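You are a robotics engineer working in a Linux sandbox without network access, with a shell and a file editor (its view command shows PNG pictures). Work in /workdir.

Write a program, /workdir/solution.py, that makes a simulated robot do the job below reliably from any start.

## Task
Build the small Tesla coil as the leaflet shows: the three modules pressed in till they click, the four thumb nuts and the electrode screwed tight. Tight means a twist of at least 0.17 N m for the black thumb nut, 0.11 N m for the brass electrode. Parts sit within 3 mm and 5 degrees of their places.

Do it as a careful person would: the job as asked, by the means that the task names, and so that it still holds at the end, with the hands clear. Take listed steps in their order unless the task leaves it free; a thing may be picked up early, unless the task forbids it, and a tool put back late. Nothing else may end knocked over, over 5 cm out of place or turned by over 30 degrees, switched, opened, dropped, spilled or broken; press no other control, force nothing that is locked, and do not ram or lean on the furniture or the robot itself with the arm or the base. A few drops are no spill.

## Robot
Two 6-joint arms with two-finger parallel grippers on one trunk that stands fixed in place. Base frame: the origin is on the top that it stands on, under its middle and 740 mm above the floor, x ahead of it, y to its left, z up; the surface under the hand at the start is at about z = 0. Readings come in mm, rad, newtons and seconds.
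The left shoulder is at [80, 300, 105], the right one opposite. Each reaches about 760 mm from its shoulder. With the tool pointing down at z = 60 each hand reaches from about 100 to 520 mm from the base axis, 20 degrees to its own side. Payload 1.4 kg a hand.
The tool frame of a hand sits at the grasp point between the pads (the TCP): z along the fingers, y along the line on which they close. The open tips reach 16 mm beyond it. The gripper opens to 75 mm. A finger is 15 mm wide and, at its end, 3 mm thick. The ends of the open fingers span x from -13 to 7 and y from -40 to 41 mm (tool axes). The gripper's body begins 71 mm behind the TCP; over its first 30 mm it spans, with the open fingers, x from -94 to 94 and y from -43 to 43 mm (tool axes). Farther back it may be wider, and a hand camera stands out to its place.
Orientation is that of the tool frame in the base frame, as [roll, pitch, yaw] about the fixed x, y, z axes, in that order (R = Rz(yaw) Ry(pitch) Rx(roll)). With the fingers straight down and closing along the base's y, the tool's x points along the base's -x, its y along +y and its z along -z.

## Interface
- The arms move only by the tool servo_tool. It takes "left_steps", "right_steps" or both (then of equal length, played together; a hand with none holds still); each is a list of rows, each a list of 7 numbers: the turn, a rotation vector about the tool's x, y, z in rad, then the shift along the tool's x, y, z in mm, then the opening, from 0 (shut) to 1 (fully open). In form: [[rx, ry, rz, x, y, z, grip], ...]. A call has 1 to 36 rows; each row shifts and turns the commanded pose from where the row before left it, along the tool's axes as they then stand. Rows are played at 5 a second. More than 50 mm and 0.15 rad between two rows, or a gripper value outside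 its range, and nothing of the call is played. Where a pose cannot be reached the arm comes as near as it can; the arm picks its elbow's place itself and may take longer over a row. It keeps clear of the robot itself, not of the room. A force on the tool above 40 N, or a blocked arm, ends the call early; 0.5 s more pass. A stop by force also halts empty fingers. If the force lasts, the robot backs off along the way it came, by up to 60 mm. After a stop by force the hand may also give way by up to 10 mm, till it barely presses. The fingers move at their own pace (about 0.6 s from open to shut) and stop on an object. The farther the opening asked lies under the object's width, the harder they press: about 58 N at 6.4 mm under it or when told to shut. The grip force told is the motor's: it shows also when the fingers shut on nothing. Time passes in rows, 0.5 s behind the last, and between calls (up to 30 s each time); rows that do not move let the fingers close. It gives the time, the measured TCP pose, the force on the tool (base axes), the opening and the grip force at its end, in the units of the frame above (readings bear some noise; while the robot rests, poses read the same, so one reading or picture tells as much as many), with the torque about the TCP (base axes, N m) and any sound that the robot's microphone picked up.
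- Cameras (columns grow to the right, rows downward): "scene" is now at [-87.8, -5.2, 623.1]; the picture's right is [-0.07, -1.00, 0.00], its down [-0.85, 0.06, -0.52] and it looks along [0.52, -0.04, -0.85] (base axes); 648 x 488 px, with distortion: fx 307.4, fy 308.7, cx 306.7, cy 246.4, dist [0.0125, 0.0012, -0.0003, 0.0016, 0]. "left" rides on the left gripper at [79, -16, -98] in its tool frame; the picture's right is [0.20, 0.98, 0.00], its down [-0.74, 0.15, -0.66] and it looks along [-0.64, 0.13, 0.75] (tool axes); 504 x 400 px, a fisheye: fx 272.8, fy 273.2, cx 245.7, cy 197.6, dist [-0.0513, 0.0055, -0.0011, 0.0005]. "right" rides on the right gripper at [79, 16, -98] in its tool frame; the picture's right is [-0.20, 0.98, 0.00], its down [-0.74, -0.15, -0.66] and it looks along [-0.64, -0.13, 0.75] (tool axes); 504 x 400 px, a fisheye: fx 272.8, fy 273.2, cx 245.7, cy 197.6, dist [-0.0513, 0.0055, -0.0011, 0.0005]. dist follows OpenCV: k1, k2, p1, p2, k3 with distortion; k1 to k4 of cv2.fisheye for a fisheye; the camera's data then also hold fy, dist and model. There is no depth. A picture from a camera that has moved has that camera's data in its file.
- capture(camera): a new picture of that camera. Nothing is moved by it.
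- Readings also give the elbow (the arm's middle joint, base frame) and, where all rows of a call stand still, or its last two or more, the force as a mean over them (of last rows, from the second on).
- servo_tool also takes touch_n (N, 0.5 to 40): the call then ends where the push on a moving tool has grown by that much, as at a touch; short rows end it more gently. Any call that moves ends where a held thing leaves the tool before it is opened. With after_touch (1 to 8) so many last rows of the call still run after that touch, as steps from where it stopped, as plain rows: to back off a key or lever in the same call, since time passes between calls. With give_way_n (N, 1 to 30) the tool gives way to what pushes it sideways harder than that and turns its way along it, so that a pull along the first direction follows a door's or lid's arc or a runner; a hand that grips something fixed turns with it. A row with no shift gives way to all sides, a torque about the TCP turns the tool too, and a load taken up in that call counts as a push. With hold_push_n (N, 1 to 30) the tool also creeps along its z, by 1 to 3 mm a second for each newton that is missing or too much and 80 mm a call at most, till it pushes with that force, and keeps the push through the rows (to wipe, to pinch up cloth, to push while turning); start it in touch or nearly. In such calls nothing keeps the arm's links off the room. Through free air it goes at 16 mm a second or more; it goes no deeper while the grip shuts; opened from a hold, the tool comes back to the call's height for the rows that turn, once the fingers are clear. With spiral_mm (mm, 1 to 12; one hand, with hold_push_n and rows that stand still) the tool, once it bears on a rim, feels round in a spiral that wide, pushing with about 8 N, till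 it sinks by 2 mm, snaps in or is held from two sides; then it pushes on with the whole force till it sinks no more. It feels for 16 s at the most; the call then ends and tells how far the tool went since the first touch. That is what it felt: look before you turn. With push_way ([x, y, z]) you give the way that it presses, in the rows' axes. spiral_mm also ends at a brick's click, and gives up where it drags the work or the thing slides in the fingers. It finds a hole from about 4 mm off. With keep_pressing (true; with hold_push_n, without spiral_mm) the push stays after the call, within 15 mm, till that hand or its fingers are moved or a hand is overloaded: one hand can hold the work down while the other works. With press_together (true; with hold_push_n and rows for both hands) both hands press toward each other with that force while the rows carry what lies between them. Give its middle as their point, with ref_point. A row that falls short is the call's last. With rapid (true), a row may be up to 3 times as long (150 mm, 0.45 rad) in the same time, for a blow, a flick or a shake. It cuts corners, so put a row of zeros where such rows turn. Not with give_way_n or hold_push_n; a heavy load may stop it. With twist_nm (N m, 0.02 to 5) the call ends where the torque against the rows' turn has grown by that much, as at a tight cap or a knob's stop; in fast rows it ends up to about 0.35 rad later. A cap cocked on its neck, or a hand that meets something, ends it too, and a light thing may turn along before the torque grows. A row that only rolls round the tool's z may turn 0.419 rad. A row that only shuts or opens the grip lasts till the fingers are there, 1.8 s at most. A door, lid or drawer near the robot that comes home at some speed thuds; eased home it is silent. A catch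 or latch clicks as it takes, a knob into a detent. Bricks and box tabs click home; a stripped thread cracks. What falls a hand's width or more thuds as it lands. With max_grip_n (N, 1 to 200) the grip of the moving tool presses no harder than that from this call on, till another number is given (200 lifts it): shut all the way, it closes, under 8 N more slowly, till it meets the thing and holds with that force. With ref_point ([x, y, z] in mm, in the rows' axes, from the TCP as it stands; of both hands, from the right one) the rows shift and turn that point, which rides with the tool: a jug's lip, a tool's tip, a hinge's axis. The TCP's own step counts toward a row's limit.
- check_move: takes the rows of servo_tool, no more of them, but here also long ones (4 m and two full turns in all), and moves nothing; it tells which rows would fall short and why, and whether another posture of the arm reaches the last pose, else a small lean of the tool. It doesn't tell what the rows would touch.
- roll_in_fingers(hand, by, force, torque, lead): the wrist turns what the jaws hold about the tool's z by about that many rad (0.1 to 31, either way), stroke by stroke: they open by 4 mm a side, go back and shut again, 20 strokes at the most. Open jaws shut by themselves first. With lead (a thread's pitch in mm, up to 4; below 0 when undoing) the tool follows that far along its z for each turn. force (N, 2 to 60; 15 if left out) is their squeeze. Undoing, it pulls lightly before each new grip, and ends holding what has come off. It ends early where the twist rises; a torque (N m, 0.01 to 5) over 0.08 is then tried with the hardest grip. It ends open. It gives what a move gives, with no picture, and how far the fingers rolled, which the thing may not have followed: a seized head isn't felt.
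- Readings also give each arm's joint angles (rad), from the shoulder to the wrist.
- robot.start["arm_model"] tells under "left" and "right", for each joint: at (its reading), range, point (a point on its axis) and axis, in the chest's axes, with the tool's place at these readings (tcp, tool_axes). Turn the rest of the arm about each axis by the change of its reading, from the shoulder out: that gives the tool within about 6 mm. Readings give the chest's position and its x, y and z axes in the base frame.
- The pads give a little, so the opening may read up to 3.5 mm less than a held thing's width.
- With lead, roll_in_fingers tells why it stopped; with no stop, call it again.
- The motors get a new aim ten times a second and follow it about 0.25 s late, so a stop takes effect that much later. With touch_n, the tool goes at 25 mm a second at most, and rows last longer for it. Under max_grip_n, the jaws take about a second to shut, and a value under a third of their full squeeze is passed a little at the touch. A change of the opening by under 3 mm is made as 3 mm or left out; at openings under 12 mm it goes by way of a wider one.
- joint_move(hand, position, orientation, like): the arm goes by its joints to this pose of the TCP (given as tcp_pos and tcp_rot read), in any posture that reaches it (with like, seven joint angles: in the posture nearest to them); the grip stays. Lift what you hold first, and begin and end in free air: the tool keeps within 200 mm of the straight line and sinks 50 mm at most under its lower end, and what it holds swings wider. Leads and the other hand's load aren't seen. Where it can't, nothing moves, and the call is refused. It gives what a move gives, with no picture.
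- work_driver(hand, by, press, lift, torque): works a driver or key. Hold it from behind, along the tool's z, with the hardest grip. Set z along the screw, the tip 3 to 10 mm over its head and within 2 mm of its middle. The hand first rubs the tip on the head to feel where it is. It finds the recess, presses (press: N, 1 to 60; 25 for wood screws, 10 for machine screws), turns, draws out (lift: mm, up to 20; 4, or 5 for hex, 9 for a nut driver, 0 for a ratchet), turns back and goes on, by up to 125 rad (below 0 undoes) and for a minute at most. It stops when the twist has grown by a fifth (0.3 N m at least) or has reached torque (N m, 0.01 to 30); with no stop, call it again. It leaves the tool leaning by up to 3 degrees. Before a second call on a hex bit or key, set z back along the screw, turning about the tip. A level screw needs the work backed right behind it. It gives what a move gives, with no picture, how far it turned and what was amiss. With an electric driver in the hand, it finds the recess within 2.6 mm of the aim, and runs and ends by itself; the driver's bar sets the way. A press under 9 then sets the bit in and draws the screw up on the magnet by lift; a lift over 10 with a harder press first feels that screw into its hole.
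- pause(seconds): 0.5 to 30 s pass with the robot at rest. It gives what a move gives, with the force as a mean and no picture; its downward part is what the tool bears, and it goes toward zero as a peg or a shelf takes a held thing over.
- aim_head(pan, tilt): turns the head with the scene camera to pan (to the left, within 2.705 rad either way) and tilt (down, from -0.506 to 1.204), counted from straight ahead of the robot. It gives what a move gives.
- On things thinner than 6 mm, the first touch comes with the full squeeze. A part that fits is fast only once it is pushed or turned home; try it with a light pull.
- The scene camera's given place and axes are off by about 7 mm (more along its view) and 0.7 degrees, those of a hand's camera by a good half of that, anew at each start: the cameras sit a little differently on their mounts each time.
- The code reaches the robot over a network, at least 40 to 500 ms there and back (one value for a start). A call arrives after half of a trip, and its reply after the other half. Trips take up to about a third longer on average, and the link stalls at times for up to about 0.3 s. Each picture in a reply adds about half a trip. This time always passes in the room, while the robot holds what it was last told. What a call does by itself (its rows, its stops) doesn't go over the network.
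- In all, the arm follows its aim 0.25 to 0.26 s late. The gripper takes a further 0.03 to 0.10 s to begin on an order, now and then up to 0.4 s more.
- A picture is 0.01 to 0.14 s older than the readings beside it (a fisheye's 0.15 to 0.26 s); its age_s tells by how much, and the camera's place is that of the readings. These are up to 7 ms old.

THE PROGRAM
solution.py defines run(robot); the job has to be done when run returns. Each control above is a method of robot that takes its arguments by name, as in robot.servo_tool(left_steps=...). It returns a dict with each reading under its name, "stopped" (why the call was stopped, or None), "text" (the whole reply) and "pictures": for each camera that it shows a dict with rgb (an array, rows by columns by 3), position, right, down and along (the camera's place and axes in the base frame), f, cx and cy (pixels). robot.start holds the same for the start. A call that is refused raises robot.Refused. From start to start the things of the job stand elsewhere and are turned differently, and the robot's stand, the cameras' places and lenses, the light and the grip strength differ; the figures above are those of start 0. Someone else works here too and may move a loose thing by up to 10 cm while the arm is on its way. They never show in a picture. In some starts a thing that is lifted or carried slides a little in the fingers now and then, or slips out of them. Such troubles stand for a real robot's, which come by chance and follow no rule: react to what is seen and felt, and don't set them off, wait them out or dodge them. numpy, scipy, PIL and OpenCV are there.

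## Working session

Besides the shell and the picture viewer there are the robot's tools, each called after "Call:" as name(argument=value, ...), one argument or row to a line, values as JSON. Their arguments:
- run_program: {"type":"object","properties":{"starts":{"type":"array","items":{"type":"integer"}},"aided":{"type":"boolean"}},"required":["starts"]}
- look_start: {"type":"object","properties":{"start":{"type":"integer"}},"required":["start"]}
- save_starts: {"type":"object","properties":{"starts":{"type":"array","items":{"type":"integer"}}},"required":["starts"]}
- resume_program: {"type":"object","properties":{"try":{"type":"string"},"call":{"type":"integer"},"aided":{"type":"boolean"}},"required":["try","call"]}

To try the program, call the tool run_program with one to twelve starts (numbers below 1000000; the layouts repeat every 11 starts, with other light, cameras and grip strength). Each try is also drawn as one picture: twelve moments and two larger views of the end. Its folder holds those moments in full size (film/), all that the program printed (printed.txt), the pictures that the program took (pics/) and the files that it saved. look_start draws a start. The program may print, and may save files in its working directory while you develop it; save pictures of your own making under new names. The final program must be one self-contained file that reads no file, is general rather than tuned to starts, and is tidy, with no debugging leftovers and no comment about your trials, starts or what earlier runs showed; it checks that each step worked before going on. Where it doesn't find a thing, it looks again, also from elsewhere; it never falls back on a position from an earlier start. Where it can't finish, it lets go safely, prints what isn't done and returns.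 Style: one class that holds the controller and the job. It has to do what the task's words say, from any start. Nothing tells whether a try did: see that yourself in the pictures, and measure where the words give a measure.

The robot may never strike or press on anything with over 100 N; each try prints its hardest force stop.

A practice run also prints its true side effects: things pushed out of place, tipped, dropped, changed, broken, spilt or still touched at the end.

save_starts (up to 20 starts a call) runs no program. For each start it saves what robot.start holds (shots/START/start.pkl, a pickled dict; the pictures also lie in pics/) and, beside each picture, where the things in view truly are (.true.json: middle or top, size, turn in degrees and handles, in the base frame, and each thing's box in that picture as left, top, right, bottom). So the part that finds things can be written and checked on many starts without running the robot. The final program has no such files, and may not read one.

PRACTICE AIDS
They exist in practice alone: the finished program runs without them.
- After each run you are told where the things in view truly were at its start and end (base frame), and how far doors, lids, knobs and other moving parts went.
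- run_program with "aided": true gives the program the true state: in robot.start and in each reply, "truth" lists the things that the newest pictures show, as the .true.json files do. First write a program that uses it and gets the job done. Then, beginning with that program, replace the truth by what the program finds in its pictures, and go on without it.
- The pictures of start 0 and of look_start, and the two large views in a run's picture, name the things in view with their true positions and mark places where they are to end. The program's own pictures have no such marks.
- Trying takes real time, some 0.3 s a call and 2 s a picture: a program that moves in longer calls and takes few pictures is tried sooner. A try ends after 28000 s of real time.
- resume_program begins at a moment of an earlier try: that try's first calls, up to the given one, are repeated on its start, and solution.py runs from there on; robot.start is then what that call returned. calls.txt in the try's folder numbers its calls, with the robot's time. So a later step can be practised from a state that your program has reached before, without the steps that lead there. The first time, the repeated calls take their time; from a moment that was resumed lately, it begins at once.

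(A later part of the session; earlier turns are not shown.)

```bash
cd /workdir; wc -l dev/src/*.py; cat dev/src/a_vis.py
```

```text
   596 dev/src/a_vis.py
   294 dev/src/b_parts.py
   357 dev/src/c_filter.py
   148 dev/src/d_motion.py
   404 dev/src/e_job.py
   182 dev/src/f_screw.py
  1981 total
"""Builds the small Tesla coil of the leaflet with two soft arms.

Every thing is a model of blocks and tubes whose edges are fitted to the pictures. One Kalman filter holds the
poses of the things, of the cameras and the errors of the arms' readings. Lengths are in mm, angles in rad.
"""
from collections import namedtuple
from contextlib import suppress
from functools import cache, lru_cache
from itertools import groupby, product
from types import SimpleNamespace

import cv2
import numpy as np
from scipy.sparse.csgraph import dijkstra
from scipy.spatial.transform import Rotation

# ---------------------------------------------------------------- frames


def frame(position=(0, 0, 0), turn=(0, 0, 0)):
    """A 4 x 4 pose from a position and a rotation vector."""
    pose = np.eye(4)
    pose[:3, :3] = cv2.Rodrigues(np.array(turn, float))[0]
    pose[:3, 3] = position
    return pose


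def flat(x, y, z=0.0, yaw=0.0):
    return frame((x, y, z), (0, 0, yaw))


def inverse(pose):
    out = np.eye(4)
    out[:3, :3] = pose[:3, :3].T
    out[:3, 3] = -out[:3, :3] @ pose[:3, 3]
    return out


def carry(pose, points):
    return np.asarray(points, float) @ pose[:3, :3].T + pose[:3, 3]


def carry_many(poses, points):
    return points @ np.swapaxes(poses[..., :3, :3], -1, -2) + poses[..., None, :3, 3]


def turn_of(pose):
    return Rotation.from_matrix(pose[:3, :3]).as_rotvec()


def yaw_of(pose):
    return np.arctan2(pose[1, 0] - pose[0, 1], pose[0, 0] + pose[1, 1])


def nudge(pose, step, about=None):
    """The pose shifted by step[:3] and turned by step[3:] about a point (its origin), in outer axes."""
    about = pose[:3, 3] if about is None else about
    return frame(about + step[:3], step[3:]) @ frame(-about) @ pose


def gap(pose, origin):
    """The step by which nudge takes origin to pose."""
    return np.r_[pose[:3, 3] - origin[:3, 3], turn_of(pose @ inverse(origin))]


def span(step):
    """The size of a step, with a turn counted by how far it moves a point 150 mm away."""
    return np.linalg.norm(step * (1, 1, 1, 150, 150, 150))


def raised(pose, height):
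    return flat(0, 0, height) @ pose


def thinned(legs):
    """The poses of some legs of a way in one list, without those that lie close to the last."""
    poses = []
    for leg in legs:
        for pose in leg[:-1]:
            if not poses or span(gap(pose, poses[-1]) * (1, 1, 1, 2, 2, 2)) > 20:
                poses.append(pose)
        poses.append(leg[-1])
    return poses


def cross_matrix(v):
    return np.array([(0, -v[2], v[1]), (v[2], 0, -v[0]), (-v[1], v[0], 0)])


def wrap(angle):
    return (angle + np.pi) % (2 * np.pi) - np.pi


def unit(vectors):
    return vectors / (np.linalg.norm(vectors, axis=-1, keepdims=True) + 1e-12)


# ---------------------------------------------------------------- solids

# A solid's colour may be a pair: that of its other faces and that of those which look up, as with shiny metal.
Block = namedtuple("Block", "corners colour")
Tube = namedtuple("Tube", "x y z0 z1 radius bore colour")
Ring = namedtuple("Ring", Tube._fields)  # the torus that fills such a tube
BLOCK_FACES = np.array([(0, 3, 2, 1), (4, 5, 6, 7), (0, 1, 5, 4), (1, 2, 6, 5), (2, 3, 7, 6), (3, 0, 4, 7)])
BLOCK_EDGES = np.array([(k + s, (k + 1) % 4 + s) for s in (0, 4) for k in range(4)] + [(k, k + 4) for k in range(4)])
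TABLE, WALL = np.array((100.0, 132.0, 113.0)), np.array((225.0, 222.0, 220.0))
WORK_AREA = np.array([(-40, -700), (680, 700)])
UNSEEN = (np.nan,) * 3  # the colour of a solid that hides things but gives no edges


def wedge(z0, low, z1, high, colour):
    """A block between two level rectangles, each (x0, x1, y0, y1)."""
    corners = [(r[i], r[j], z) for z, r in ((z0, low), (z1, high)) for i, j in ((0, 2), (1, 2), (1, 3), (0, 3))]
    return Block(np.array(corners, float), colour)


def box(x, y, z0, z1, length, width, colour):
    rect = (x - length / 2, x + length / 2, y - width / 2, y + width / 2)
    return wedge(z0, rect, z1, rect, colour)


def placed(solid, pose):
    """A solid of an upright body, in the frame in which that body has this pose."""
    if isinstance(solid, Block):
        return solid._replace(corners=carry(pose, solid.corners))
    x, y, z = carry(pose, (solid.x, solid.y, 0))
    return solid._replace(x=x, y=y, z0=solid.z0 + z, z1=solid.z1 + z)


def shape(*solids, pitch=0.0):
    """Packs blocks and tubes for ray casting; pitch is that of a pattern which repeats along x."""
    blocks = [s for s in solids if isinstance(s, Block)]
    tubes, rings = ([s for s in solids if isinstance(s, sort)] for sort in (Tube, Ring))
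    corners = np.array([b.corners for b in blocks]).reshape(-1, 8, 3)
    quads = corners[:, BLOCK_FACES]
    normals = unit(np.cross(quads[:, :, 2] - quads[:, :, 0], quads[:, :, 3] - quads[:, :, 1]))
    sizes = np.array([t[:6] for t in tubes + rings], float).reshape(-1, 6)
    ends = [corners.reshape(-1, 3)] + [[(x - r, y - r, z0), (x + r, y + r, z1)] for x, y, z0, z1, r, _ in sizes]
    low, high = np.vstack(ends).min(0), np.vstack(ends).max(0)
    return SimpleNamespace(corners=corners, normals=normals, offsets=(normals * quads.mean(2)).sum(-1), rounds=sizes,
                           tubes=sizes[:len(tubes)], rings=sizes[len(tubes):],
                           colours=np.array([np.broadcast_to(s.colour, (2, 3)) for s in blocks + tubes + rings], float),
                           low=low, high=high, middle=(low + high) / 2, reach=np.linalg.norm(high - low) / 2 + 1,
                           cloud=None, pitch=pitch, solids=solids)


def distance_to(body, points):
    """About how far points in the body's frame lie outside it (below 0: inside)."""
    parts = []
    if len(body.corners):
        parts.append((points @ body.normals.reshape(-1, 3).T - body.offsets.ravel()).reshape(len(points), -1, 6).max(2))
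    if len(body.rounds):
        x, y, z0, z1, radius, bore = body.rounds.T
        out = np.hypot(points[:, :1] - x, points[:, 1:2] - y)
        height = np.maximum(z0 - points[:, 2:], points[:, 2:] - z1)
        parts.append(np.maximum(np.maximum(out - radius, np.where(bore > 0, bore - out, -np.inf)), height))
    return np.hstack(parts).min(1)


def cloud_of(body):
    """Points along a body's edges."""
    if body.cloud is None:
        body.cloud = outline(body, np.array((500.0, 0, 0)), max(3.0, body.reach / 16))[0]
    return body.cloud


def distance_between(first, first_pose, second, second_pose, enough=30.0):
    """About how far apart two bodies are; anything over enough is told as enough."""
    least = enough
    relative = inverse(first_pose) @ second_pose
    if np.linalg.norm(carry(relative, second.middle) - first.middle) > first.reach + second.reach + enough:
        return least
    for solid, other, pose in ((first, second, relative), (second, first, inverse(relative))):
        points = carry(pose, cloud_of(other))
        points = points[((points > solid.low - least) & (points < solid.high + least)).all(1)]
        if len(points):
            least = min(least, distance_to(solid, points).min())
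    return least


def cast_shape(body, eye, rays):
    """For rays from the eye (in the body's frame): distance to the body, the solid that is met and its normal."""
    count = np.arange(len(rays))
    distances, normals = [], []
    if len(body.corners):
        slope = np.einsum("nk,bfk->nbf", rays, body.normals) + 1e-12
        times = (body.offsets - body.normals @ eye) / slope
        entries = np.where(slope < 0, times, -np.inf)
        entry, leave = entries.max(2), np.where(slope > 0, times, np.inf).min(2)
        distances.append(np.where((entry < leave) & (entry > 0), entry, np.inf))
        normals.append(body.normals[np.arange(len(body.corners)), entries.argmax(2)])
    if len(body.tubes):
        x, y, z0, z1, radius, bore = body.tubes.T
        ex, ey = eye[0] - x, eye[1] - y
        dx, dy, dz = rays[:, :1], rays[:, 1:2], rays[:, 2:] + 1e-12
        level = dx * dx + dy * dy + 1e-12
        nearest = -(ex * dx + ey * dy) / level
        miss = ex * ex + ey * ey - nearest * nearest * level
        outer = np.sqrt(np.maximum(radius * radius - miss, 0) / level)
        inner = np.sqrt(np.maximum(bore * bore - miss, 0) / level)
        cap_in = np.minimum((z0 - eye[2]) / dz, (z1 - eye[2]) / dz)
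        cap_out = np.maximum((z0 - eye[2]) / dz, (z1 - eye[2]) / dz)
        entry, leave = np.maximum(nearest - outer, cap_in), np.minimum(nearest + outer, cap_out)
        in_bore = np.abs(entry - nearest) < inner
        entry = np.where(in_bore, nearest + inner, entry)
        distances.append(np.where((entry < leave) & (entry > 0), entry, np.inf))
        on_cap = entry == cap_in
        wall = unit(np.stack([ex + entry * dx, ey + entry * dy, 0 * entry], -1)) * np.where(in_bore, -1, 1)[..., None]
        normals.append(np.where(on_cap[..., None], -np.sign(dz)[..., None] * np.array((0, 0, 1)), wall))
    for x, y, z0, z1, radius, bore in body.rings:
        start = eye - (x, y, (z0 + z1) / 2)
        far = np.full((len(rays), 1), max(np.linalg.norm(start) - radius, 0))
        for _ in range(30):
            points = start + far * rays
            out = points - (radius + bore) / 2 * unit(points * (1, 1, 0))
            left = np.linalg.norm(out, axis=1, keepdims=True) - (z1 - z0) / 2 + 0.1
            far = np.minimum(far + left, 1e4)
        distances.append(np.where(left < 0.05, far, np.inf))
        normals.append(unit(out)[:, None])
    distances, normals = np.hstack(distances), np.hstack(normals)
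    first = distances.argmin(1)
    return distances[count, first], first, normals[count, first]


def cast(scene, eye, rays):
    """Distance, shaded colour and owner (-1: none) of what the rays meet in a list of (shape, pose)."""
    distance, owner = np.full(len(rays), np.inf), np.full(len(rays), -1)
    ground = eye[:2] + rays[:, :2] * eye[2] / np.maximum(-rays[:, 2:], 1e-3)
    colour = np.where(((ground > WORK_AREA[0] - 60) & (ground < WORK_AREA[1] + 60)).all(1, keepdims=True), TABLE, WALL)
    for index, (body, pose) in enumerate(scene):
        toward = carry(pose, body.middle) - eye
        near = np.flatnonzero(toward @ toward - np.maximum(rays @ toward, 0) ** 2 < body.reach ** 2)
        if len(near):
            far, solid, normal = cast_shape(body, carry(inverse(pose), eye), rays[near] @ pose[:3, :3])
            hit = far < distance[near]
            upward = np.maximum(normal[hit] @ pose[2, :3], 0)
            distance[near[hit]], owner[near[hit]] = far[hit], index
            colour[near[hit]] = body.colours[solid[hit], 1 * (upward > 0.6)] * (0.6 + 0.4 * upward[:, None])
    return distance, colour, owner


def outline(body, eye, spacing):
    """Points and tangents along a body's edges and silhouettes, in its own frame."""
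    points, tangents = [], []
    lines = [pair for corners in body.corners for pair in corners[BLOCK_EDGES]]
    for x, y, z0, z1, radius, bore in body.tubes:
        for r in (radius, bore):
            angle = np.linspace(0, 2 * np.pi, int(6.28 * r / spacing) + 8, endpoint=False)
            for z in (z0, z1) if r else ():
                points.append(np.c_[x + r * np.cos(angle), y + r * np.sin(angle), z + 0 * angle])
                tangents.append(np.c_[-np.sin(angle), np.cos(angle), 0 * angle])
        away = np.hypot(eye[0] - x, eye[1] - y)
        for side in (-1, 1) if away > radius else ():
            angle = np.arctan2(eye[1] - y, eye[0] - x) + side * np.arccos(radius / away)
            lines.append(np.array([(x + radius * np.cos(angle), y + radius * np.sin(angle), z) for z in (z0, z1)]))
    for (x, y, z0, z1, radius, bore), side in product(body.rings, (-1, 1)):
        angle = np.linspace(0, 2 * np.pi, int(6.28 * radius / spacing), endpoint=False)
        outward, thick = np.c_[np.cos(angle), np.sin(angle), 0 * angle], (z1 - z0) / 2
        core = (x, y, z0 + thick) + (radius - thick) * outward
        out, up = ((eye - core) * outward).sum(1), eye[2] - core[:, 2]
        graze = (np.arctan2(up, out) + side * np.arccos(thick / np.maximum(np.hypot(out, up), thick)))[:, None]
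        points.append(core + thick * (np.cos(graze) * outward + np.sin(graze) * (0, 0, 1)))
        tangents.append(unit(np.gradient(points[-1], axis=0)))
    for start, end in lines:
        count = int(np.linalg.norm(end - start) / spacing - 0.13)
        if count:
            points.append(start + (end - start) * ((np.arange(count) + 1) / (count + 1))[:, None])
            tangents.append(np.tile(unit(end - start), (count, 1)))
    return np.vstack(points), np.vstack(tangents)


# ---------------------------------------------------------------- pictures


Shot = namedtuple("Shot", "view camera scene clutter")  # a picture, the camera's pose, what is known in it and what is not


def make_view(picture):
    """A picture with its lens and told pose; the colours are balanced on the table's green."""
    rgb = picture["rgb"].astype(np.float32)
    red, green, blue = cv2.split(cv2.blur(rgb, (5, 5)))
    table = (green > 1.2 * red) & (green > 1.08 * blue) & (green > 45)
    if table.sum() > 3000:
        rgb *= np.clip(TABLE / np.median(rgb[table], axis=0), 0.6, 2.4).astype(np.float32)
    pose = np.eye(4)
    pose[:3, :3] = Rotation.from_matrix(np.array([picture[k] for k in ("right", "down", "along")]).T).as_matrix()
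    pose[:3, 3] = picture["position"]
    hues = np.dstack([tint(rgb), 1 - greenness(rgb)]).astype(np.float32)
    return SimpleNamespace(rgb=rgb, hues=hues, pose=pose, focal=np.array([picture["f"], picture["fy"]]), slopes={},
                           centre=np.array([picture["cx"], picture["cy"]]), dist=np.array(picture["dist"]),
                           fisheye=picture["model"] == "fisheye")


def project(view, points):
    """Pixels of points given in the camera's frame."""
    x, y, z = np.moveaxis(points, -1, 0)
    k = view.dist
    if view.fisheye:
        radius = np.hypot(x, y) + 1e-12
        angle = np.minimum(np.arctan2(radius, z), 1.5)
        a = angle * angle
        scale = angle * (1 + a * (k[0] + a * (k[1] + a * (k[2] + a * k[3])))) / radius
        u, v = x * scale, y * scale
    else:
        x, y = x / np.maximum(z, 1), y / np.maximum(z, 1)
        a = x * x + y * y
        scale = 1 + a * (k[0] + a * (k[1] + a * k[4]))
        u = x * scale + 2 * k[2] * x * y + k[3] * (a + 2 * x * x)
        v = y * scale + k[2] * (a + 2 * y * y) + 2 * k[3] * x * y
    return np.stack([u, v], -1) * view.focal + view.centre


def sight_lines(view, pixels):
    """Unit rays through pixels, in the camera's frame."""
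    plain = (np.array(pixels, float).reshape(-1, 1, 2) - view.centre) / view.focal
    undistort = cv2.fisheye.undistortPoints if view.fisheye else cv2.undistortPoints
    plain = undistort(plain, np.eye(3), view.dist).reshape(-1, 2)
< truncated lines 326-352 >
...hape[-2], 2).astype(np.float32)
    image = np.atleast_3d(image)
    values = [cv2.remap(image[..., k:k + 4], grid, None, cv2.INTER_LINEAR) for k in range(0, image.shape[2], 4)]
    return np.dstack(values).reshape(*pixels.shape[:-1], -1)


def contrast(step, level):
    """A colour step against the local level, with a change of hue counting more than one of brightness."""
    relative = 150 * step / (level + 25)
    return 1.6 * (relative - 0.6 * relative.mean(-1, keepdims=True))


def slopes(view, blur):
    """Colour gradients along the picture's columns and rows, scaled so that a step reads about its height."""
    if blur not in view.slopes:
        smooth, level = (cv2.GaussianBlur(view.rgb, (0, 0), sigma) for sigma in (blur, blur + 2.5))
        gain = 2.5 * np.hypot(blur, 1.1) / 8
        view.slopes[blur] = [contrast(cv2.Sobel(smooth, -1, dx, 1 - dx, scale=gain), level) for dx in (1, 0)]
    return view.slopes[blur]


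def visible_edges(view, camera, scene, index, sparse=1.0):
    """The edge points of scene[index] that the camera should see, with the colour step across each."""
    body, pose = scene[index]
    eye = camera[:3, 3]
    pixel = np.linalg.norm(carry(pose, body.middle) - eye) / view.focal[0]
    points, tangents = outline(body, carry(inverse(pose), eye), sparse * np.clip(body.reach / 14, 1.5 * pixel, 4 * pixel))
    keep = in_picture(view, project(view, carry(inverse(camera) @ pose, points)))
    points, tangents = points[keep], tangents[keep]
    sight = carry(pose, points) - eye
    distance = np.linalg.norm(sight, axis=1)
    rays = unit(sight)
    across = np.cross(tangents @ pose[:3, :3].T, rays)
    keep = (cast(scene, eye, rays)[0] > distance - 0.4) & (np.linalg.norm(across, axis=1) > 0.25)
    points, distance, rays, across = points[keep], distance[keep], rays[keep], unit(across[keep])
    sides = [cast(scene, eye, unit(rays + across * reach / view.focal[0])) for reach in (0.9, -0.9, 3.0, -3.0)]
    step = contrast(sides[0][1] - sides[1][1], (sides[0][1] + sides[1][1]) / 2)
    keep = np.linalg.norm(step, axis=1) > 22
    for far, colour, owner in sides:
        keep &= ((owner == index) | (far > distance - 6)) & np.isfinite(colour[:, 0])
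    narrow = np.maximum(*[np.linalg.norm(sides[k][1] - sides[k + 2][1], axis=1) for k in (0, 1)]) > 22
    shading = np.linalg.norm(unit(sides[0][1]) - unit(sides[1][1]), axis=1) < 1e-6
    return SimpleNamespace(points=points[keep], across=across[keep] @ pose[:3, :3], step=step[keep],
                           trust=np.where(shading, 0.3, np.where(narrow, 0.4, 1.0))[keep])


def edge_pixels(view, edges, poses):
    """Pixels and picture normals of the edge points for one or many poses of the body in the camera's frame."""
    points = carry_many(poses, edges.points)
    pixels = project(view, points)
    across = edges.across @ np.swapaxes(poses[..., :3, :3], -1, -2)
    along = project(view, points + 0.01 * np.cross(across, unit(points))) - pixels
    return pixels, unit(along[..., ::-1] * (-1, 1))


def edge_match(view, edges, pixels, normals, blur):
    """From 0 to 1 for each edge point: how well the picture shows the expected colour step there."""
    by_x, by_y = (read_at(image, pixels) for image in slopes(view, blur))
    seen = ((by_x * normals[..., :1] + by_y * normals[..., 1:]) * unit(edges.step)).sum(-1)
    whole = np.sqrt((by_x * by_x + by_y * by_y).sum(-1))
    size = np.linalg.norm(edges.step, axis=1)
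    match = np.maximum(seen / (whole + 2), 0) ** 3 * np.tanh(whole / (0.3 * size + 8))
    return match * in_picture(view, pixels, 1)


def find_edges(view, edges, pose, reach):
    """Seeks each edge along its normal; gives the pixels found, the normals and a weight for each."""
    pixels, normals = edge_pixels(view, edges, pose)
    offsets = np.arange(-reach - 1, reach + 1.01, 0.5)
    probes = pixels[:, None] + offsets[:, None] * normals[:, None]
    by_x, by_y = (read_at(image, probes) for image in slopes(view, 0.6))
    normal, colour = normals[:, None], unit(edges.step)[:, None]
    seen = np.maximum(((by_x * normal[..., :1] + by_y * normal[..., 1:]) * colour).sum(-1), 0)
    whole = np.sqrt((by_x * by_x + by_y * by_y).sum(-1))
    left, middle, right = seen[:, :-2], seen[:, 1:-1], seen[:, 2:]
    size = np.linalg.norm(edges.step, axis=1)[:, None]
    quality = (middle / (whole[:, 1:-1] + 2)) ** 2 * np.tanh(middle / (0.3 * size + 8))
    quality *= (middle >= left) & (middle > right)
    best = (quality * np.exp(-0.5 * (offsets[1:-1] / (0.7 * reach)) ** 2)).argmax(1)
    row = np.arange(len(best))
    left, middle, right = left[row, best], middle[row, best], right[row, best]
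    offset = offsets[1:-1][best] + 0.25 * (right - left) / np.maximum(2 * middle - left - right, 1e-3)
    weight = quality[row, best] ** 2 * edges.trust
    return pixels + (offset * (weight > 0))[:, None] * normals, normals, weight


def visible_faces(view, camera, scene, index):
    """Points on scene[index] that the camera should see and can tell from the table, with their tints."""
    (body, pose), eye = scene[index], camera[:3, 3]
    rays = unit(carry(pose, np.random.default_rng(0).uniform(body.low, body.high, (160, 3))) - eye)
    far, colours, owner = cast(scene, eye, rays)
    keep = (owner == index) & (greenness(colours) < 0.5) & in_picture(view, project(view, rays @ camera[:3, :3]))
    return SimpleNamespace(points=carry(inverse(pose), eye + rays[keep] * far[keep, None]), tints=tint(colours[keep]))


def likeness(seen, tints, tolerance=0.35):
    """From 0 to 1: how far pixels, given as a tint and a weight, have these tints."""
    return seen[..., 3] * np.exp(-((seen[..., :3] - tints) ** 2).sum(-1) / (2 * tolerance ** 2))


def nudged_many(pose, steps, about=None):
    """The pose nudged by each of many steps."""
    about = pose[:3, 3] if about is None else about
    poses, turns = np.tile(pose, (len(steps), 1, 1)), Rotation.from_rotvec(steps[:, 3:]).as_matrix()
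    poses[:, :3, :3], poses[:, :3, 3] = turns @ pose[:3, :3], about + steps[:, :3] + turns @ (pose[:3, 3] - about)
    return poses


def fit_body(view, camera, scene, index, spread):
    """Fits scene[index] to the picture, given the covariance of its pose as seen from the camera.

    Gives the step to the best pose, how well its edges match there and how well its colours fill it (0 to 1), and
    the picture's evidence on the step as an information matrix and vector; or None if too little of it is in sight.
    """
    body, origin = scene[index]
    to_camera, scene = inverse(camera), list(scene)
    values, axes = np.linalg.eigh(spread)
    root = axes * np.sqrt(np.maximum(values, 0))
    random, best = np.random.default_rng(0), np.zeros(6)

    def edges_at(draw, sparse=1.0):
        scene[index] = (body, nudge(origin, root @ draw))
        return visible_edges(view, camera, scene, index, sparse)

    def rate(draws, blur):
        poses, faces = to_camera @ nudged_many(origin, draws @ root.T), visible_faces(view, camera, scene, index)
        match = edge_match(view, edges, *edge_pixels(view, edges, poses), blur) @ edges.trust / edges.trust.sum()
        if len(faces.points) < 8:
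            return match, match
        return match, likeness(read_at(view.hues, project(view, carry_many(poses, faces.points))), faces.tints).mean(1)

    def pick(draws, blur):
        return draws[(sum(rate(draws, blur)) - 0.002 * (draws ** 2).sum(1)).argmax()]

    edges = edges_at(best, 1.6)
    if len(edges.points) < 8:
        return None
    probes = edge_pixels(view, edges, to_camera @ nudged_many(origin, np.vstack([best, 0.1 * root.T])))
    swing = 10 * np.sqrt((((probes[0][1:] - probes[0][0]) * probes[1][0]).sum(-1) ** 2).sum(0).mean())
    size = body.reach * view.focal[0] / np.linalg.norm(carry(origin, body.middle) - camera[:3, 3])
    scale, count = 1.4, 900 if swing > 4 else 300
    while swing * scale > 0.9:
        blur = float(np.clip(round(min(swing * scale / 3, size / 6)), 1, 4))
        best = pick(np.vstack([best, best + scale * random.normal(size=(count, 6))]), blur)
        scale, count, edges = scale / 2.5, 250, edges_at(best, 1.6)
        if len(edges.points) < 8:
            return None
    for reach, hop in ((2.5, False), (2.0, True), (1.5, False)) if body.pitch else ((2.5, False), (1.5, False)):
        if hop:  # a pattern that repeats also fits some pitches aside
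            shifts = np.outer(np.arange(-2, 3), np.r_[body.pitch * scene[index][1][:3, 0], 0, 0, 0])
            best = pick(best + shifts @ np.linalg.pinv(root).T, 0.6)
        edges = edges_at(best)
        if len(edges.points) < 8:
            return None
        found, normals, weight = find_edges(view, edges, to_camera @ scene[index][1], reach)
        for _ in range(3):
            step = root @ best
            steps = step + np.vstack([np.zeros(6), 1e-4 * np.eye(6)])
            misses = ((edge_pixels(view, edges, to_camera @ nudged_many(origin, steps))[0] - found) * normals).sum(-1)
            # The seventh unknown is the glow by which bright faces seem to spread over dark ones.
            slope = np.c_[((misses[1:] - misses[0]) / 1e-4).T, np.sign(edges.step.sum(1))]
            weighted = slope.T * weight / (1 + (misses[0] / (0.4 * reach)) ** 2) ** 2 / 0.8 ** 2
            matrix, vector = weighted @ slope, weighted @ (slope[:, :6] @ step - misses[0])
            glow = matrix[:6, 6] / (matrix[6, 6] + 1 / 0.2 ** 2)
            matrix, vector = matrix[:6, :6] - np.outer(glow, matrix[6, :6]), vector[:6] - glow * vector[6]
            best = np.linalg.solve(root.T @ matrix @ root + np.eye(6), root.T @ vector)
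    (match,), (fill,) = rate(best[None], 0.6)
    return SimpleNamespace(step=root @ best, match=match, fill=fill, count=edges.trust.sum(), strain=np.linalg.norm(best),
                           matrix=matrix, vector=vector)


def owners_of(view, camera, scene, coarse):
    """For each pixel, to within so many: the colour and the owner of what it should show."""
    height, width = view.rgb.shape[:2]
    pixels = np.stack(np.meshgrid(*[np.arange((coarse - 1) / 2, size, coarse) for size in (width, height)]), -1)
    _, colours, owner = cast(scene, camera[:3, 3], sight_lines(view, pixels) @ camera[:3, :3].T)
    return [image.reshape(*pixels.shape[:2], *image.shape[1:]).repeat(coarse, 0).repeat(coarse, 1)[:height, :width]
            for image in (colours, owner)]


def clutter_of(view, camera, scene, vague, bearers, colour):
    """For each pixel: its tint; how far it shows something that is neither table nor in the scene, or something of
    the given colour on one of the scene's bearers; and 1 where such a thing could be seen, which is not next to
    the scene's vague entries."""
    expected, owner = owners_of(view, camera, scene, 2)
    inside = in_picture(view, np.stack(np.meshgrid(*map(np.arange, owner.shape[::-1])), -1))
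    inside &= cv2.dilate(np.uint8(np.isin(owner, vague)), np.ones((17, 17))) == 0
    free, borne = cv2.erode(np.uint8(owner < 0), np.ones((3, 3))) * inside, np.isin(owner, bearers) * inside
    odd = likeness(view.hues, tint(np.array(colour))) - likeness(view.hues, tint(np.nan_to_num(expected))) > 0.15
    odd = cv2.morphologyEx(np.uint8(odd * borne), cv2.MORPH_OPEN, np.ones((3, 3)))
    return np.dstack([view.hues[..., :3], free * view.hues[..., 3] + odd, free + borne]).astype(np.float32)


def cover(shots, body, pose, sigmas):
    """Shifts a body to where it covers clutter of its own colours best; gives how well (0 to 1) and the pose."""
    random, probes = np.random.default_rng(0), []
    for view, camera, _, _ in shots:
        eye = camera[:3, 3]
        margin = 6 * np.linalg.norm(pose[:3, 3] - eye) / view.focal[0] + body.reach / 10
        points = random.uniform(body.low - margin, body.high + margin, (320, 3))
        rays = unit(carry(pose, points) - eye)
        _, colours, owner = cast([(body, pose)], eye, rays)
        blurred = unit(rays + 1.6 / view.focal[0] * np.vstack([camera[:3, :2].T, -camera[:3, :2].T])[:, None])
        around = (cast([(body, pose)], eye, blurred.reshape(-1, 3))[2].reshape(4, -1) < 0).all(0) & (owner < 0)
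        inside = (owner == 0) & (greenness(colours) < 0.5)
        probes.append((points, inside, around, tint(colours[inside])))
    for scale, count in ((1, 90), (0.3, 40)):
        poses, score = nudged_many(pose, random.normal(size=(count, 6)) * sigmas * scale, carry(pose, body.middle)), 0
        for (view, camera, _, clutter), (points, inside, around, tints) in zip(shots, probes):
            seen = read_at(clutter, project(view, carry_many(inverse(camera) @ poses, points)))
            covered = likeness(seen[:, inside], tints).sum(1) / np.maximum(seen[:, inside, 4].sum(1), 0.7 * inside.sum() + 1)
            score += covered * (1 - seen[:, around, 3].mean(1)) ** 1.5 / len(shots)
        pose = poses[score.argmax()]
    return score.max(), pose


def fit_to_all(shots, body, pose, sigmas):
    """Fits a body to several pictures; gives the mean of how well they show it, the weight of that and the pose."""
    spread, fits = np.diag(np.square(sigmas)), []
    for view, camera, scene, _ in shots * 2:
        fit = fit_body(view, camera, scene + [(body, pose)], len(scene), spread)
        fits.append((fit.match, fit.count) if fit else (0, 0))
        if fit:
            pose = nudge(pose, fit.step)
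            spread = np.linalg.inv(np.linalg.inv(spread) + fit.matrix) + np.diag(np.square((1, 1, 1, 0.02, 0.02, 0.02)))
    match, count = np.array(fits[len(shots):]).T
    return match.mean(), (match - 0.15) @ count, pose


def pin_evidence(shot, body, pose, count, length, width):
    """How many of the pins under a module show as dots in a picture, less how many should and do not."""
    view, camera, scene, _ = shot
    row = np.linspace(-1, 1, 2 * count + 1) * length / 2 * count / (count - 1)
    points = carry(pose, [[(x, side * width / 2, 1.6) for x in row] for side in (-1, 1)])
    sight = (points[:, 1::2] - camera[:3, 3]).reshape(-1, 3)
    pixels = project(view, carry(inverse(camera), points))
    shown = cast(scene + [(body, pose)], camera[:3, 3], unit(sight))[0] > np.linalg.norm(sight, axis=1)
    shown &= (np.linalg.norm(pixels[:, 2::2] - pixels[:, :-2:2], axis=-1) > 4).ravel()
    colours = read_at(view.rgb, pixels)
    sides = (colours[:, :-2:2], colours[:, 2::2])
    dots = np.min([np.linalg.norm(colours[:, 1::2] - side, axis=-1) / (side.mean(-1) + 25) for side in sides], axis=0)
    return (2 * np.tanh(dots.ravel() / 0.15) - 1)[shown].sum()


def greenness(colours):
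    """From 0 to 1: how much colours look like the table's, in light or shade."""
    return np.exp(-((tint(colours) - tint(TABLE))[..., :2] ** 2).sum(-1) ** 2 / 0.17 ** 4)


def tint(colours):
    """Colours as two hue ratios and a lightly weighted brightness."""
    red, green, blue = np.moveaxis(np.log(np.maximum(colours, 0) + 14.0), -1, 0)
    return np.stack([np.tanh(red - green), np.tanh(blue - green), 0.1 * (red + green + blue)], -1)
```

```bash
cd /workdir; cat dev/src/b_parts.py
```

```text
# ---------------------------------------------------------------- the kit

WHITE, GREY, BLACK, STEEL = (225, 225, 222), (140, 143, 152), (45, 45, 47), (270, 268, 262)
YELLOW, BLUE, RED, BROWN = (205, 170, 32), (45, 95, 195), (205, 55, 50), (135, 77, 52)
SLATE, BRASS, COPPER, WOOD = (70, 82, 112), (150, 120, 48), (240, 130, 60), (165, 130, 82)
MIRROR, CHROME = (95, 125, 105), (205, 205, 205)
RODS = [(74, 59), (-74, 59), (74, -59), (-74, -59)]
ROD_TOP, PLATE_TOP, SOCKET_FLOOR, SOCKET_RIM = 81.0, 14.0, 21.0, 27.5
SOCKETS = {"driver": (0, -34), "tank": (34, 16), "bridge": (-32, 16)}
PITCH = 1.0
HOVER, STAND_OFF = 22.0, 85.0  # how far a hand stays over a thing, or beside it, before it closes in
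PEGS = [(0, -75), (0, -25), (0, 25), (0, 75)]


def socket(name, length, width, colour):
    x, y = SOCKETS[name]
    walls = [box(x + side * (length / 2 - 1.35), y, 17, SOCKET_RIM, 2.7, width, colour) for side in (-1, 1)]
    walls += [box(x, y + side * (width / 2 - 1.35), 17, SOCKET_RIM, length, 2.7, colour) for side in (-1, 1)]
    return *walls, box(x, y, 17, SOCKET_FLOOR, length - 3, width - 3, tuple(0.7 * np.array(colour)))


def rod(z0, z1, radius, colour, x=0, y=0):
    return Tube(x, y, z0, z1, radius, 0, colour)


def spot(z, radius, colour, x=0, y=0):
    """A hole as it looks from above."""
    return rod(z - 0.1, z + 0.05, radius, colour, x, y)


def kind(solids, colour, radius, height, turn=0.0, widths=(), band=(0, 0), count=1, pitch=0.0):
    """A kind of thing: its model; its main colour over that radius at that height; the turn after which it looks
    the same (0: round); its widths along x and y where it is gripped, and the heights between which that is."""
    body = shape(*solids, pitch=pitch)
    return SimpleNamespace(body=body, colour=colour, radius=radius, height=height, turn=turn, widths=widths,
                           tips=band[0], top=band[1], rise=body.high[2] - band[0] + HOVER, count=count)


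KINDS = {
    "base": kind([box(0, 0, 4, PLATE_TOP, 180, 150, SLATE), box(0, 0, 13, 17.2, 124, 104, (35, 35, 35)),
                  box(0, -64, 13, 14.2, 56.6, 13.6, YELLOW), *socket("bridge", 52, 36, GREY),
                  *socket("tank", 46, 28, YELLOW), *socket("driver", 36, 26, BLUE),
                  *[rod(62, ROD_TOP, 2.9, STEEL, *at) for at in RODS],
                  *[rod(PLATE_TOP, 62, 2.9, (105, 130, 140), *at) for at in RODS]], SLATE, 100, 14, 2 * np.pi),
    "deck": kind([box(0, 0, 0, 5.2, 180, 150, BROWN), *[spot(5.2, 3.4, (35, 28, 22), *at) for at in RODS],
                  rod(5, 11, 22.5, WHITE), rod(11, 31, 15.7, WHITE)], BROWN, 90, 5, np.pi, (31.4, 31.4), (13.5, 31)),
    "rack": kind([box(0, 0, 0, 10, 44, 200, WOOD), *[rod(10, 22, 2.6, WOOD, *at) for at in PEGS]], WOOD, 60, 10, np.pi),
    "toroid": kind([Ring(0, 0, 0, 28, 52, 24, CHROME), rod(13, 15, 24.5, CHROME), spot(15, 3.2, (10, 10, 10))],
                   (190, 190, 188), 50, 20, 0, (28, 28), (5, 15)),
    "secondary": kind([rod(0, 8.5, 18.7, WHITE), rod(8.5, 108.8, 18.7, COPPER), rod(108.8, 120.2, 18.7, WHITE),
                       rod(120.2, 144.3, 2.7, STEEL)], (170, 85, 30), 25, 60, 0, (37.5, 37.5), (78, 112)),
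    "primary": kind([Tube(0, 0, 0, 34, 25.2, 22.9, WHITE), Tube(0, 0, 7, 27.6, 28.2, 25.2, RED)],
                    (150, 30, 30), 28, 17, 0, (56.5, 56.5), (11, 27.6)),
    "tank": kind([box(0, 0, 4, 34, 40, 22, YELLOW)], (190, 160, 25), 20, 22, np.pi, (40, 22), (17, 34)),
    "driver": kind([box(0, 0, 4, 26, 30, 20, BLUE)], (25, 70, 170), 16, 17, np.pi, (30, 20), (14, 26)),
    "bridge": kind([box(0, 0, 4, 14, 46, 30, ((22, 22, 22), (70, 70, 72))), box(0, 0, 14, 16, 46.8, 30, (MIRROR, CHROME)),
                    box(0, 0, 16, 33.9, 45.9, 29.8, ((50, 66, 56), (60, 60, 62))),
                    *[box(5.65 * k, 0, 16, 34, 1.6, 30, (MIRROR, CHROME)) for k in range(-4, 5)]],
                   (110, 112, 115), 22, 26, np.pi, (46, 30), (17, 34), pitch=5.65),
    "insulator": kind([rod(0, 48, 9, WHITE), *[spot(z, 3.2, (50, 48, 45)) for z in (0.05, 48)]],
                      (190, 190, 185), 11, 30, 0, (18, 18), (28, 48), 4),
    "electrode": kind([rod(0, 23.6, 8.8, BRASS), rod(23.6, 38, 1.9, (220, 165, 45)), rod(38, 42.5, 4, (220, 165, 45))],
                      (115, 90, 22), 11, 17, 0, (18, 18), (11, 23.6)),
    "collar": kind([rod(0, 12, 11, BRASS), spot(12, 3.7, (30, 25, 10))], (140, 108, 28), 11, 9, 0, (22, 22), (1.5, 12)),
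    "nut": kind([rod(0, 3.7, 8.3, (58, 58, 60)), rod(3.7, 13.1, 12, (58, 58, 60)), spot(13.1, 2.9, (8, 8, 8))],
                (40, 40, 42), 13, 9, 0, (24.4, 24.4), (3.5, 13.2), 4),
    "leaflet": kind([wedge(0, (-210, 210, -96, 96), 265, (-210, 210, -1, 1), (330, 328, 315))], (205, 203, 195), 130, 130, np.pi),
}
PINS = {"driver": (5, 24, 14), "tank": (6, 34, 16), "bridge": (7, 40, 24)}  # pins in a row, its length, the gap between rows
BEARERS = ("base", "deck", "rack")
REVERSIBLE = ("insulator", "primary", "collar")
# The ways in which things come to lie when they fall, in quarter turns about x and y.
TOPPLES = {**dict.fromkeys(SOCKETS, ((1, 0), (0, 1), (2, 0))), "nut": ((0, 1), (2, 0)),
           **dict.fromkeys((*REVERSIBLE, "secondary", "electrode"), ((0, 1),))}
NAMES = ["leaflet"] + [name if spec.count == 1 else f"{name} {k + 1}"
                       for name, spec in KINDS.items() if name != "leaflet" for k in range(spec.count)]


def kind_of(name):
    return name.split()[0]


@cache
def rests(kind_name):
    """The poses in which a kind of thing can rest on a level top with its middle over the origin, upright first."""
    body = KINDS[kind_name].body
    turns = [frame(turn=np.pi / 2 * np.r_[quarters, 0]) for quarters in TOPPLES.get(kind_name, ())]
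    return [np.eye(4)] + [raised(turn, abs(turn[2, :3]) @ (body.high - body.middle)) @ frame(-body.middle) for turn in turns]


def headings(kind_name, rest, stride):
    """The turns about the vertical, a stride apart, in which a thing that rests so looks different."""
    return np.arange(0, 6.28 if abs(rest[2, 2]) < 0.5 else KINDS[kind_name].turn or stride, stride)


def upright(pose):
    return pose[2, 2] > 0.85


def flipped(name, pose):
    return pose @ frame((0, 0, KINDS[kind_of(name)].body.high[2]), (np.pi, 0, 0))


def alike(name, pose):
    """The poses in which a thing looks as it does in this one; a round one that lies has its y axis level in them."""
    turn = KINDS[kind_of(name)].turn
    if turn or abs(pose[2, 2]) > 0.85:
        return [pose @ flat(0, 0, 0, spin) for spin in np.arange(0, 6.28, turn or np.pi / 12)]
    ends = [pose, flipped(name, pose)] if kind_of(name) in REVERSIBLE else [pose]
    return [end @ flat(0, 0, 0, np.arctan2(end[2, 1], end[2, 0]) + spin) for end in ends for spin in (0, np.pi)]


def spun_like(name, pose, model):
    """Of all poses in which a thing looks as it does in this one, that nearest to the model."""
    if kind_of(name) in REVERSIBLE and pose[:3, 2] @ model[:3, 2] < 0:
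        pose = flipped(name, pose)
    turn, spin = KINDS[kind_of(name)].turn, yaw_of(inverse(pose) @ model)
    return pose @ flat(0, 0, 0, turn * round(spin / turn) if turn else spin)


def levelled(name, pose, model):
    """A thing's pose, brought to the height and the tilt of a model."""
    model = spun_like(name, model, pose)
    return nudge(model, gap(pose, model) * (1, 1, 0, 0, 0, 1))


# A seat: where a kind of thing goes on its parent; how far over it the foot meets the parent; how far over it the
# thing rests before it is screwed down, and the twist to which that is done.
Seat = namedtuple("Seat", "kind parent local entry thread twist step", defaults=(0.0, 0.0, None))
SEATS = [seat._replace(step=step) for step, seat in enumerate([
    *[Seat(name, "base", flat(*at, 17.6), 10) for name, at in SOCKETS.items()],
    *[Seat("insulator", "base", flat(*at, PLATE_TOP), ROD_TOP - PLATE_TOP) for at in RODS],
    Seat("deck", "base", flat(0, 0, 62), ROD_TOP - 62),
    *[Seat("nut", "base", flat(*at, 67), ROD_TOP - 67, 6, 0.34) for at in RODS],
    Seat("primary", "deck", flat(0, 0, 5.2), 25.8),
    Seat("secondary", "deck", flat(0, 0, 11), 20),
    Seat("collar", "secondary", flat(0, 0, 120.5), 24),
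    Seat("toroid", "secondary", flat(0, 0, 119.5), 12),
    Seat("electrode", "secondary", flat(0, 0, 134.5), 10, 4, 0.22),
])]
STORE = [Seat("insulator", "rack", flat(*peg, 10), 12) for peg in PEGS]

# ---------------------------------------------------------------- the robot

HANDS = ("left", "right")
DOWN = frame(turn=(0, np.pi, 0))
FULL_OPENING, FINGER_LENGTH = 75.0, 17.5


@lru_cache(200)
def fingers(opening):
    """The two fingers in the tool's frame, with the gripper's body behind them."""
    solids = [wedge(-101, (-94, 12, -80, 80), -62, (-70, 8, -80, 80), UNSEEN)]
    for side in (-1, 1):
        tip, knuckle, middle, root = [
            (x0, 5.5, *sorted((side * (opening / 2 + inner), side * (opening / 2 + outer))))
            for x0, inner, outer in ((-6.1, 0, 3.26), (-22.9, 0.36, 4.66), (-54.5, 2.6, 18.8), (-70, 4, 30))]
        solids += [wedge(-2.8, knuckle, 16, tip, BLACK), wedge(-38, middle, -2.8, knuckle, BLACK),
                   wedge(-62, root, -38, middle, UNSEEN)]
    return shape(*solids)


def wrist_and_camera(side):
    """What else a hand can bump with, in the tool's frame."""
    return shape(rod(-200, -100, 38, UNSEEN, -44), box(85, -17 * side, -125, -86, 40, 36, UNSEEN),
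                 box(30, -12 * side, -135, -105, 80, 26, UNSEEN))


def tool_turn(yaw, lean):
    """Fingers down and closing along y, then leant toward x, then turned about the vertical."""
    return flat(0, 0, 0, yaw) @ frame(turn=(0, -lean, 0)) @ DOWN


def read_arm(model, chest):
    """Link lengths and joint ranges of an arm, for the angles of arm_angles."""
    joints = [0, 1, 3, 4, 5, 6]
    points, axes = np.array(model["point"])[joints] + chest, np.array(model["axis"])[joints]
    tool = np.eye(4)
    tool[:3, :3], tool[:3, 3] = np.array(model["tool_axes"]).T, np.array(model["tcp"]) + chest
    wrist = points[5] + axes[5] * (axes[5] @ (points[4] - points[5]))
    arm = SimpleNamespace(foot=np.r_[points[0, :2], points[1, 2]], offset=np.hypot(*(points[1] - points[0])[:2]),
                          upper=np.linalg.norm(points[2] - points[1]), fore=np.linalg.norm(points[3] - points[2]),
                          drop=np.linalg.norm(wrist - points[3]), wrist=carry(inverse(tool), wrist))
    angles = arm_angles(arm, tool)
    signs = np.sign([axis @ link[:3, k] for axis, link, k in zip(axes, arm_links(arm, angles), JOINT_AXES)])
    ends = (np.array(model["range"])[joints] - np.array(model["at"])[joints, None]) * signs[:, None] + angles[:, None]
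    arm.low, arm.high = ends.min(1), ends.max(1)
    return arm


JOINT_AXES = (2, 1, 1, 1, 0, 2)


def arm_links(arm, angles):
    """The frames at the six joints and the tool's frame; at zero angles the arm points straight up."""
    shifts = (arm.foot, (arm.offset, 0, 0), (0, 0, arm.upper), (0, 0, arm.fore), (0, 0, arm.drop), (0, 0, 0))
    links = [np.eye(4)]
    for shift, axis, angle in zip(shifts, JOINT_AXES, angles):
        links.append(links[-1] @ frame(shift, np.eye(3)[axis] * angle))
    return links[1:] + [links[-1] @ frame(-arm.wrist)]


def arm_angles(arm, tool):
    """The joint angles (elbow up) that give a tool pose; the elbow's is 0 where the arm is too short."""
    wrist = carry(tool, arm.wrist) - arm.foot
    swing = np.arctan2(wrist[1], wrist[0])
    turned = flat(0, 0, 0, -swing)[:3, :3] @ tool[:3, :3]
    pitch = np.arctan2(turned[0, 2], turned[2, 2]) % (2 * np.pi)
    tilt, roll = -np.arcsin(np.clip(turned[1, 2], -1, 1)), np.arctan2(turned[1, 0], turned[1, 1])
    out, up = np.hypot(*wrist[:2]) - arm.offset - arm.drop * np.sin(pitch), wrist[2] - arm.drop * np.cos(pitch)
    elbow = np.arccos(np.clip((out * out + up * up - arm.upper ** 2 - arm.fore ** 2) / (2 * arm.upper * arm.fore), -1, 1))
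    shoulder = np.arctan2(out, up) - np.arctan2(arm.fore * np.sin(elbow), arm.upper + arm.fore * np.cos(elbow))
    return np.array([swing, shoulder, elbow, pitch - shoulder - elbow, tilt, roll])


def joint_room(arm, angles):
    """How far the nearest joint is from its end, or the elbow from being stretched."""
    return min((angles - arm.low).min(), (arm.high - angles).min(), (angles[2] - 0.3) / 2)


def detours(arm, start, end):
    """Postures by which an arm may go round things between two others: higher, leant outward or drawn back."""
    random = np.random.default_rng(0)
    for share in (0, 0.25, 0.5, 0.75, 1):
        tool = arm_links(arm, start + share * (end - start))[-1]
        across = np.cross(unit((tool[:3, 3] - arm.foot) * (1, 1, 0)), (0, 0, 1))
        for k in range(50 if 0 < share < 1 else 80):
            rise = 260 * random.uniform(0.2, 1) ** 2
            shift = np.r_[random.normal(size=2) * rise * random.uniform(0, 0.5), rise]
            shift = shift if k % 5 else shift / 3 - rise * tool[:3, 2]
            via = arm_angles(arm, nudge(tool, np.r_[shift, across * random.uniform(0, 0.1 + rise / 220)]))
            if joint_room(arm, via) > 0.04:
                yield via


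MAST = shape(rod(0, 47, 46, UNSEEN), box(0, 0, 47, 65, 68, 70, UNSEEN), rod(65, 100, 31, UNSEEN),
             wedge(100, (-34, 26, -26, 26), 420, (-140, -92, -22, 22), UNSEEN))
COLUMN = shape(rod(0, 90, 40, UNSEEN), rod(90, 160, 50, UNSEEN), box(0, 0, 0, 6, 76, 204, UNSEEN))
UPPER_ARM = shape(rod(-25, 300, 40, UNSEEN))
FOREARM = shape(box(-20, 0, -35, 270, 100, 76, UNSEEN))
WRIST = shape(box(-10, 0, -40, 110, 130, 84, UNSEEN))
TABLE_TOP = shape(box(300, 0, -60, 0, 1400, 2000, UNSEEN))
JOINT_LEVERS = np.array((350, 350, 350, 220, 180, 100))
RESTS = [(280, 300, 420, 0, 1.35), (230, 160, 420, -0.7, 1.35), (250, 345, 420, 0.2, 1.35)]  # x, y, z, yaw, lean
OUTLOOKS = [(-0.9, 0), (0, 0), (0.9, 0), (-1.3, -1.2), (0.3, -1.4), (-0.3, 1.4), (1.2, 1.2)]  # an arm's swing and its hand's roll


# A grip: the tool's pose in the thing's frame, the width gripped, the opening with which to come, and a cost.
Grip = namedtuple("Grip", "tool width opening cost")


def ring_grips():
    """Grips across the toroid's tube, tilted so that the outer finger gets under it and the inner clears the plate."""
    for side, tilt, lean in product((-1, 1), np.radians((20, 26)), np.radians((-10, 0, 10, 20, 30))):
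        turn = frame(turn=(side * tilt, 0, 0)) @ tool_turn(0, lean)
        overlap = min((14 * abs(turn[2, 1]) - 6 * abs(turn[2, 0]) - 1.2) / -turn[2, 2], 4)
        yield Grip(flat(0, -38 * side, 14) @ turn @ flat(0, 0, overlap - FINGER_LENGTH), 28, 41, 4 / overlap + abs(lean))


@cache
def grips(kind_name):
    """The ways to hold a kind of thing."""
    if kind_name == "toroid":
        return list(ring_grips())
    spec, found = KINDS[kind_name], []
    yaws = np.arange(0, np.pi, np.pi / (6 if kind_name == "deck" else 2)) if spec.turn else [0.0]
    for yaw, lean in product(yaws, np.radians((-24, -12, 0, 10, 20, 30, 40))):
        height = spec.tips + FINGER_LENGTH * np.cos(lean) + 6 * abs(np.sin(lean))
        touch = (16 + np.clip((height - spec.top) / np.cos(lean), -16, 12)) / 2  # the middle of the pads' touch, along z
        width = spec.widths[int(abs(np.cos(yaw)) > 0.7)]
        found.append(Grip(flat(0, 0, height, yaw) @ flat(-touch * np.sin(lean), 0) @ tool_turn(0, lean), width,
                          min(width + 22, FULL_OPENING), 2 * abs(lean) + 0.3 * (width > min(spec.widths))))
    return found


@cache
def slanting_grips(kind_name):
    """Grips from all sides for a toppled thing, with the fingertips past its middle and short of what it lies on."""
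    spec, found = KINDS[kind_name], []
    low, high = spec.body.low, spec.body.high
    ways = [(np.eye(4), spec.widths[1], 0), (frame(turn=(np.pi / 2, 0, 0)), high[2] - low[2] / 2, 2)]
    ways += [(flat(0, 0, 0, np.pi / 2), spec.widths[0], 0)] * bool(spec.turn)
    for (way, width, cost), quarter, lean in product(ways, range(4), (0, 18, 36, 45, 54, 72)):
        turn = way @ tool_turn(0, np.radians(90 * quarter + lean))
        wide, along = turn[:3, 0], turn[:3, 2]
        height = high[2] if cost else low[2] + spec.top - np.clip(1.5 * along[2], -1, 1) * (spec.tips - low[2])
        middle = np.array((0, 0, height / 2))
        room = np.where(along > 0, high - middle, middle - low * (1, 1, 0)) - 6 * np.abs(wide) - 3
        depth = min(12, *(room / np.maximum(np.abs(along), 1e-9))[np.abs(along) > 0.5])
        if width < 60 and depth > 1:
            found.append(Grip(frame(middle) @ turn @ flat(0, 0, depth - FINGER_LENGTH), width, min(width + 22, FULL_OPENING), cost))
    return found
```

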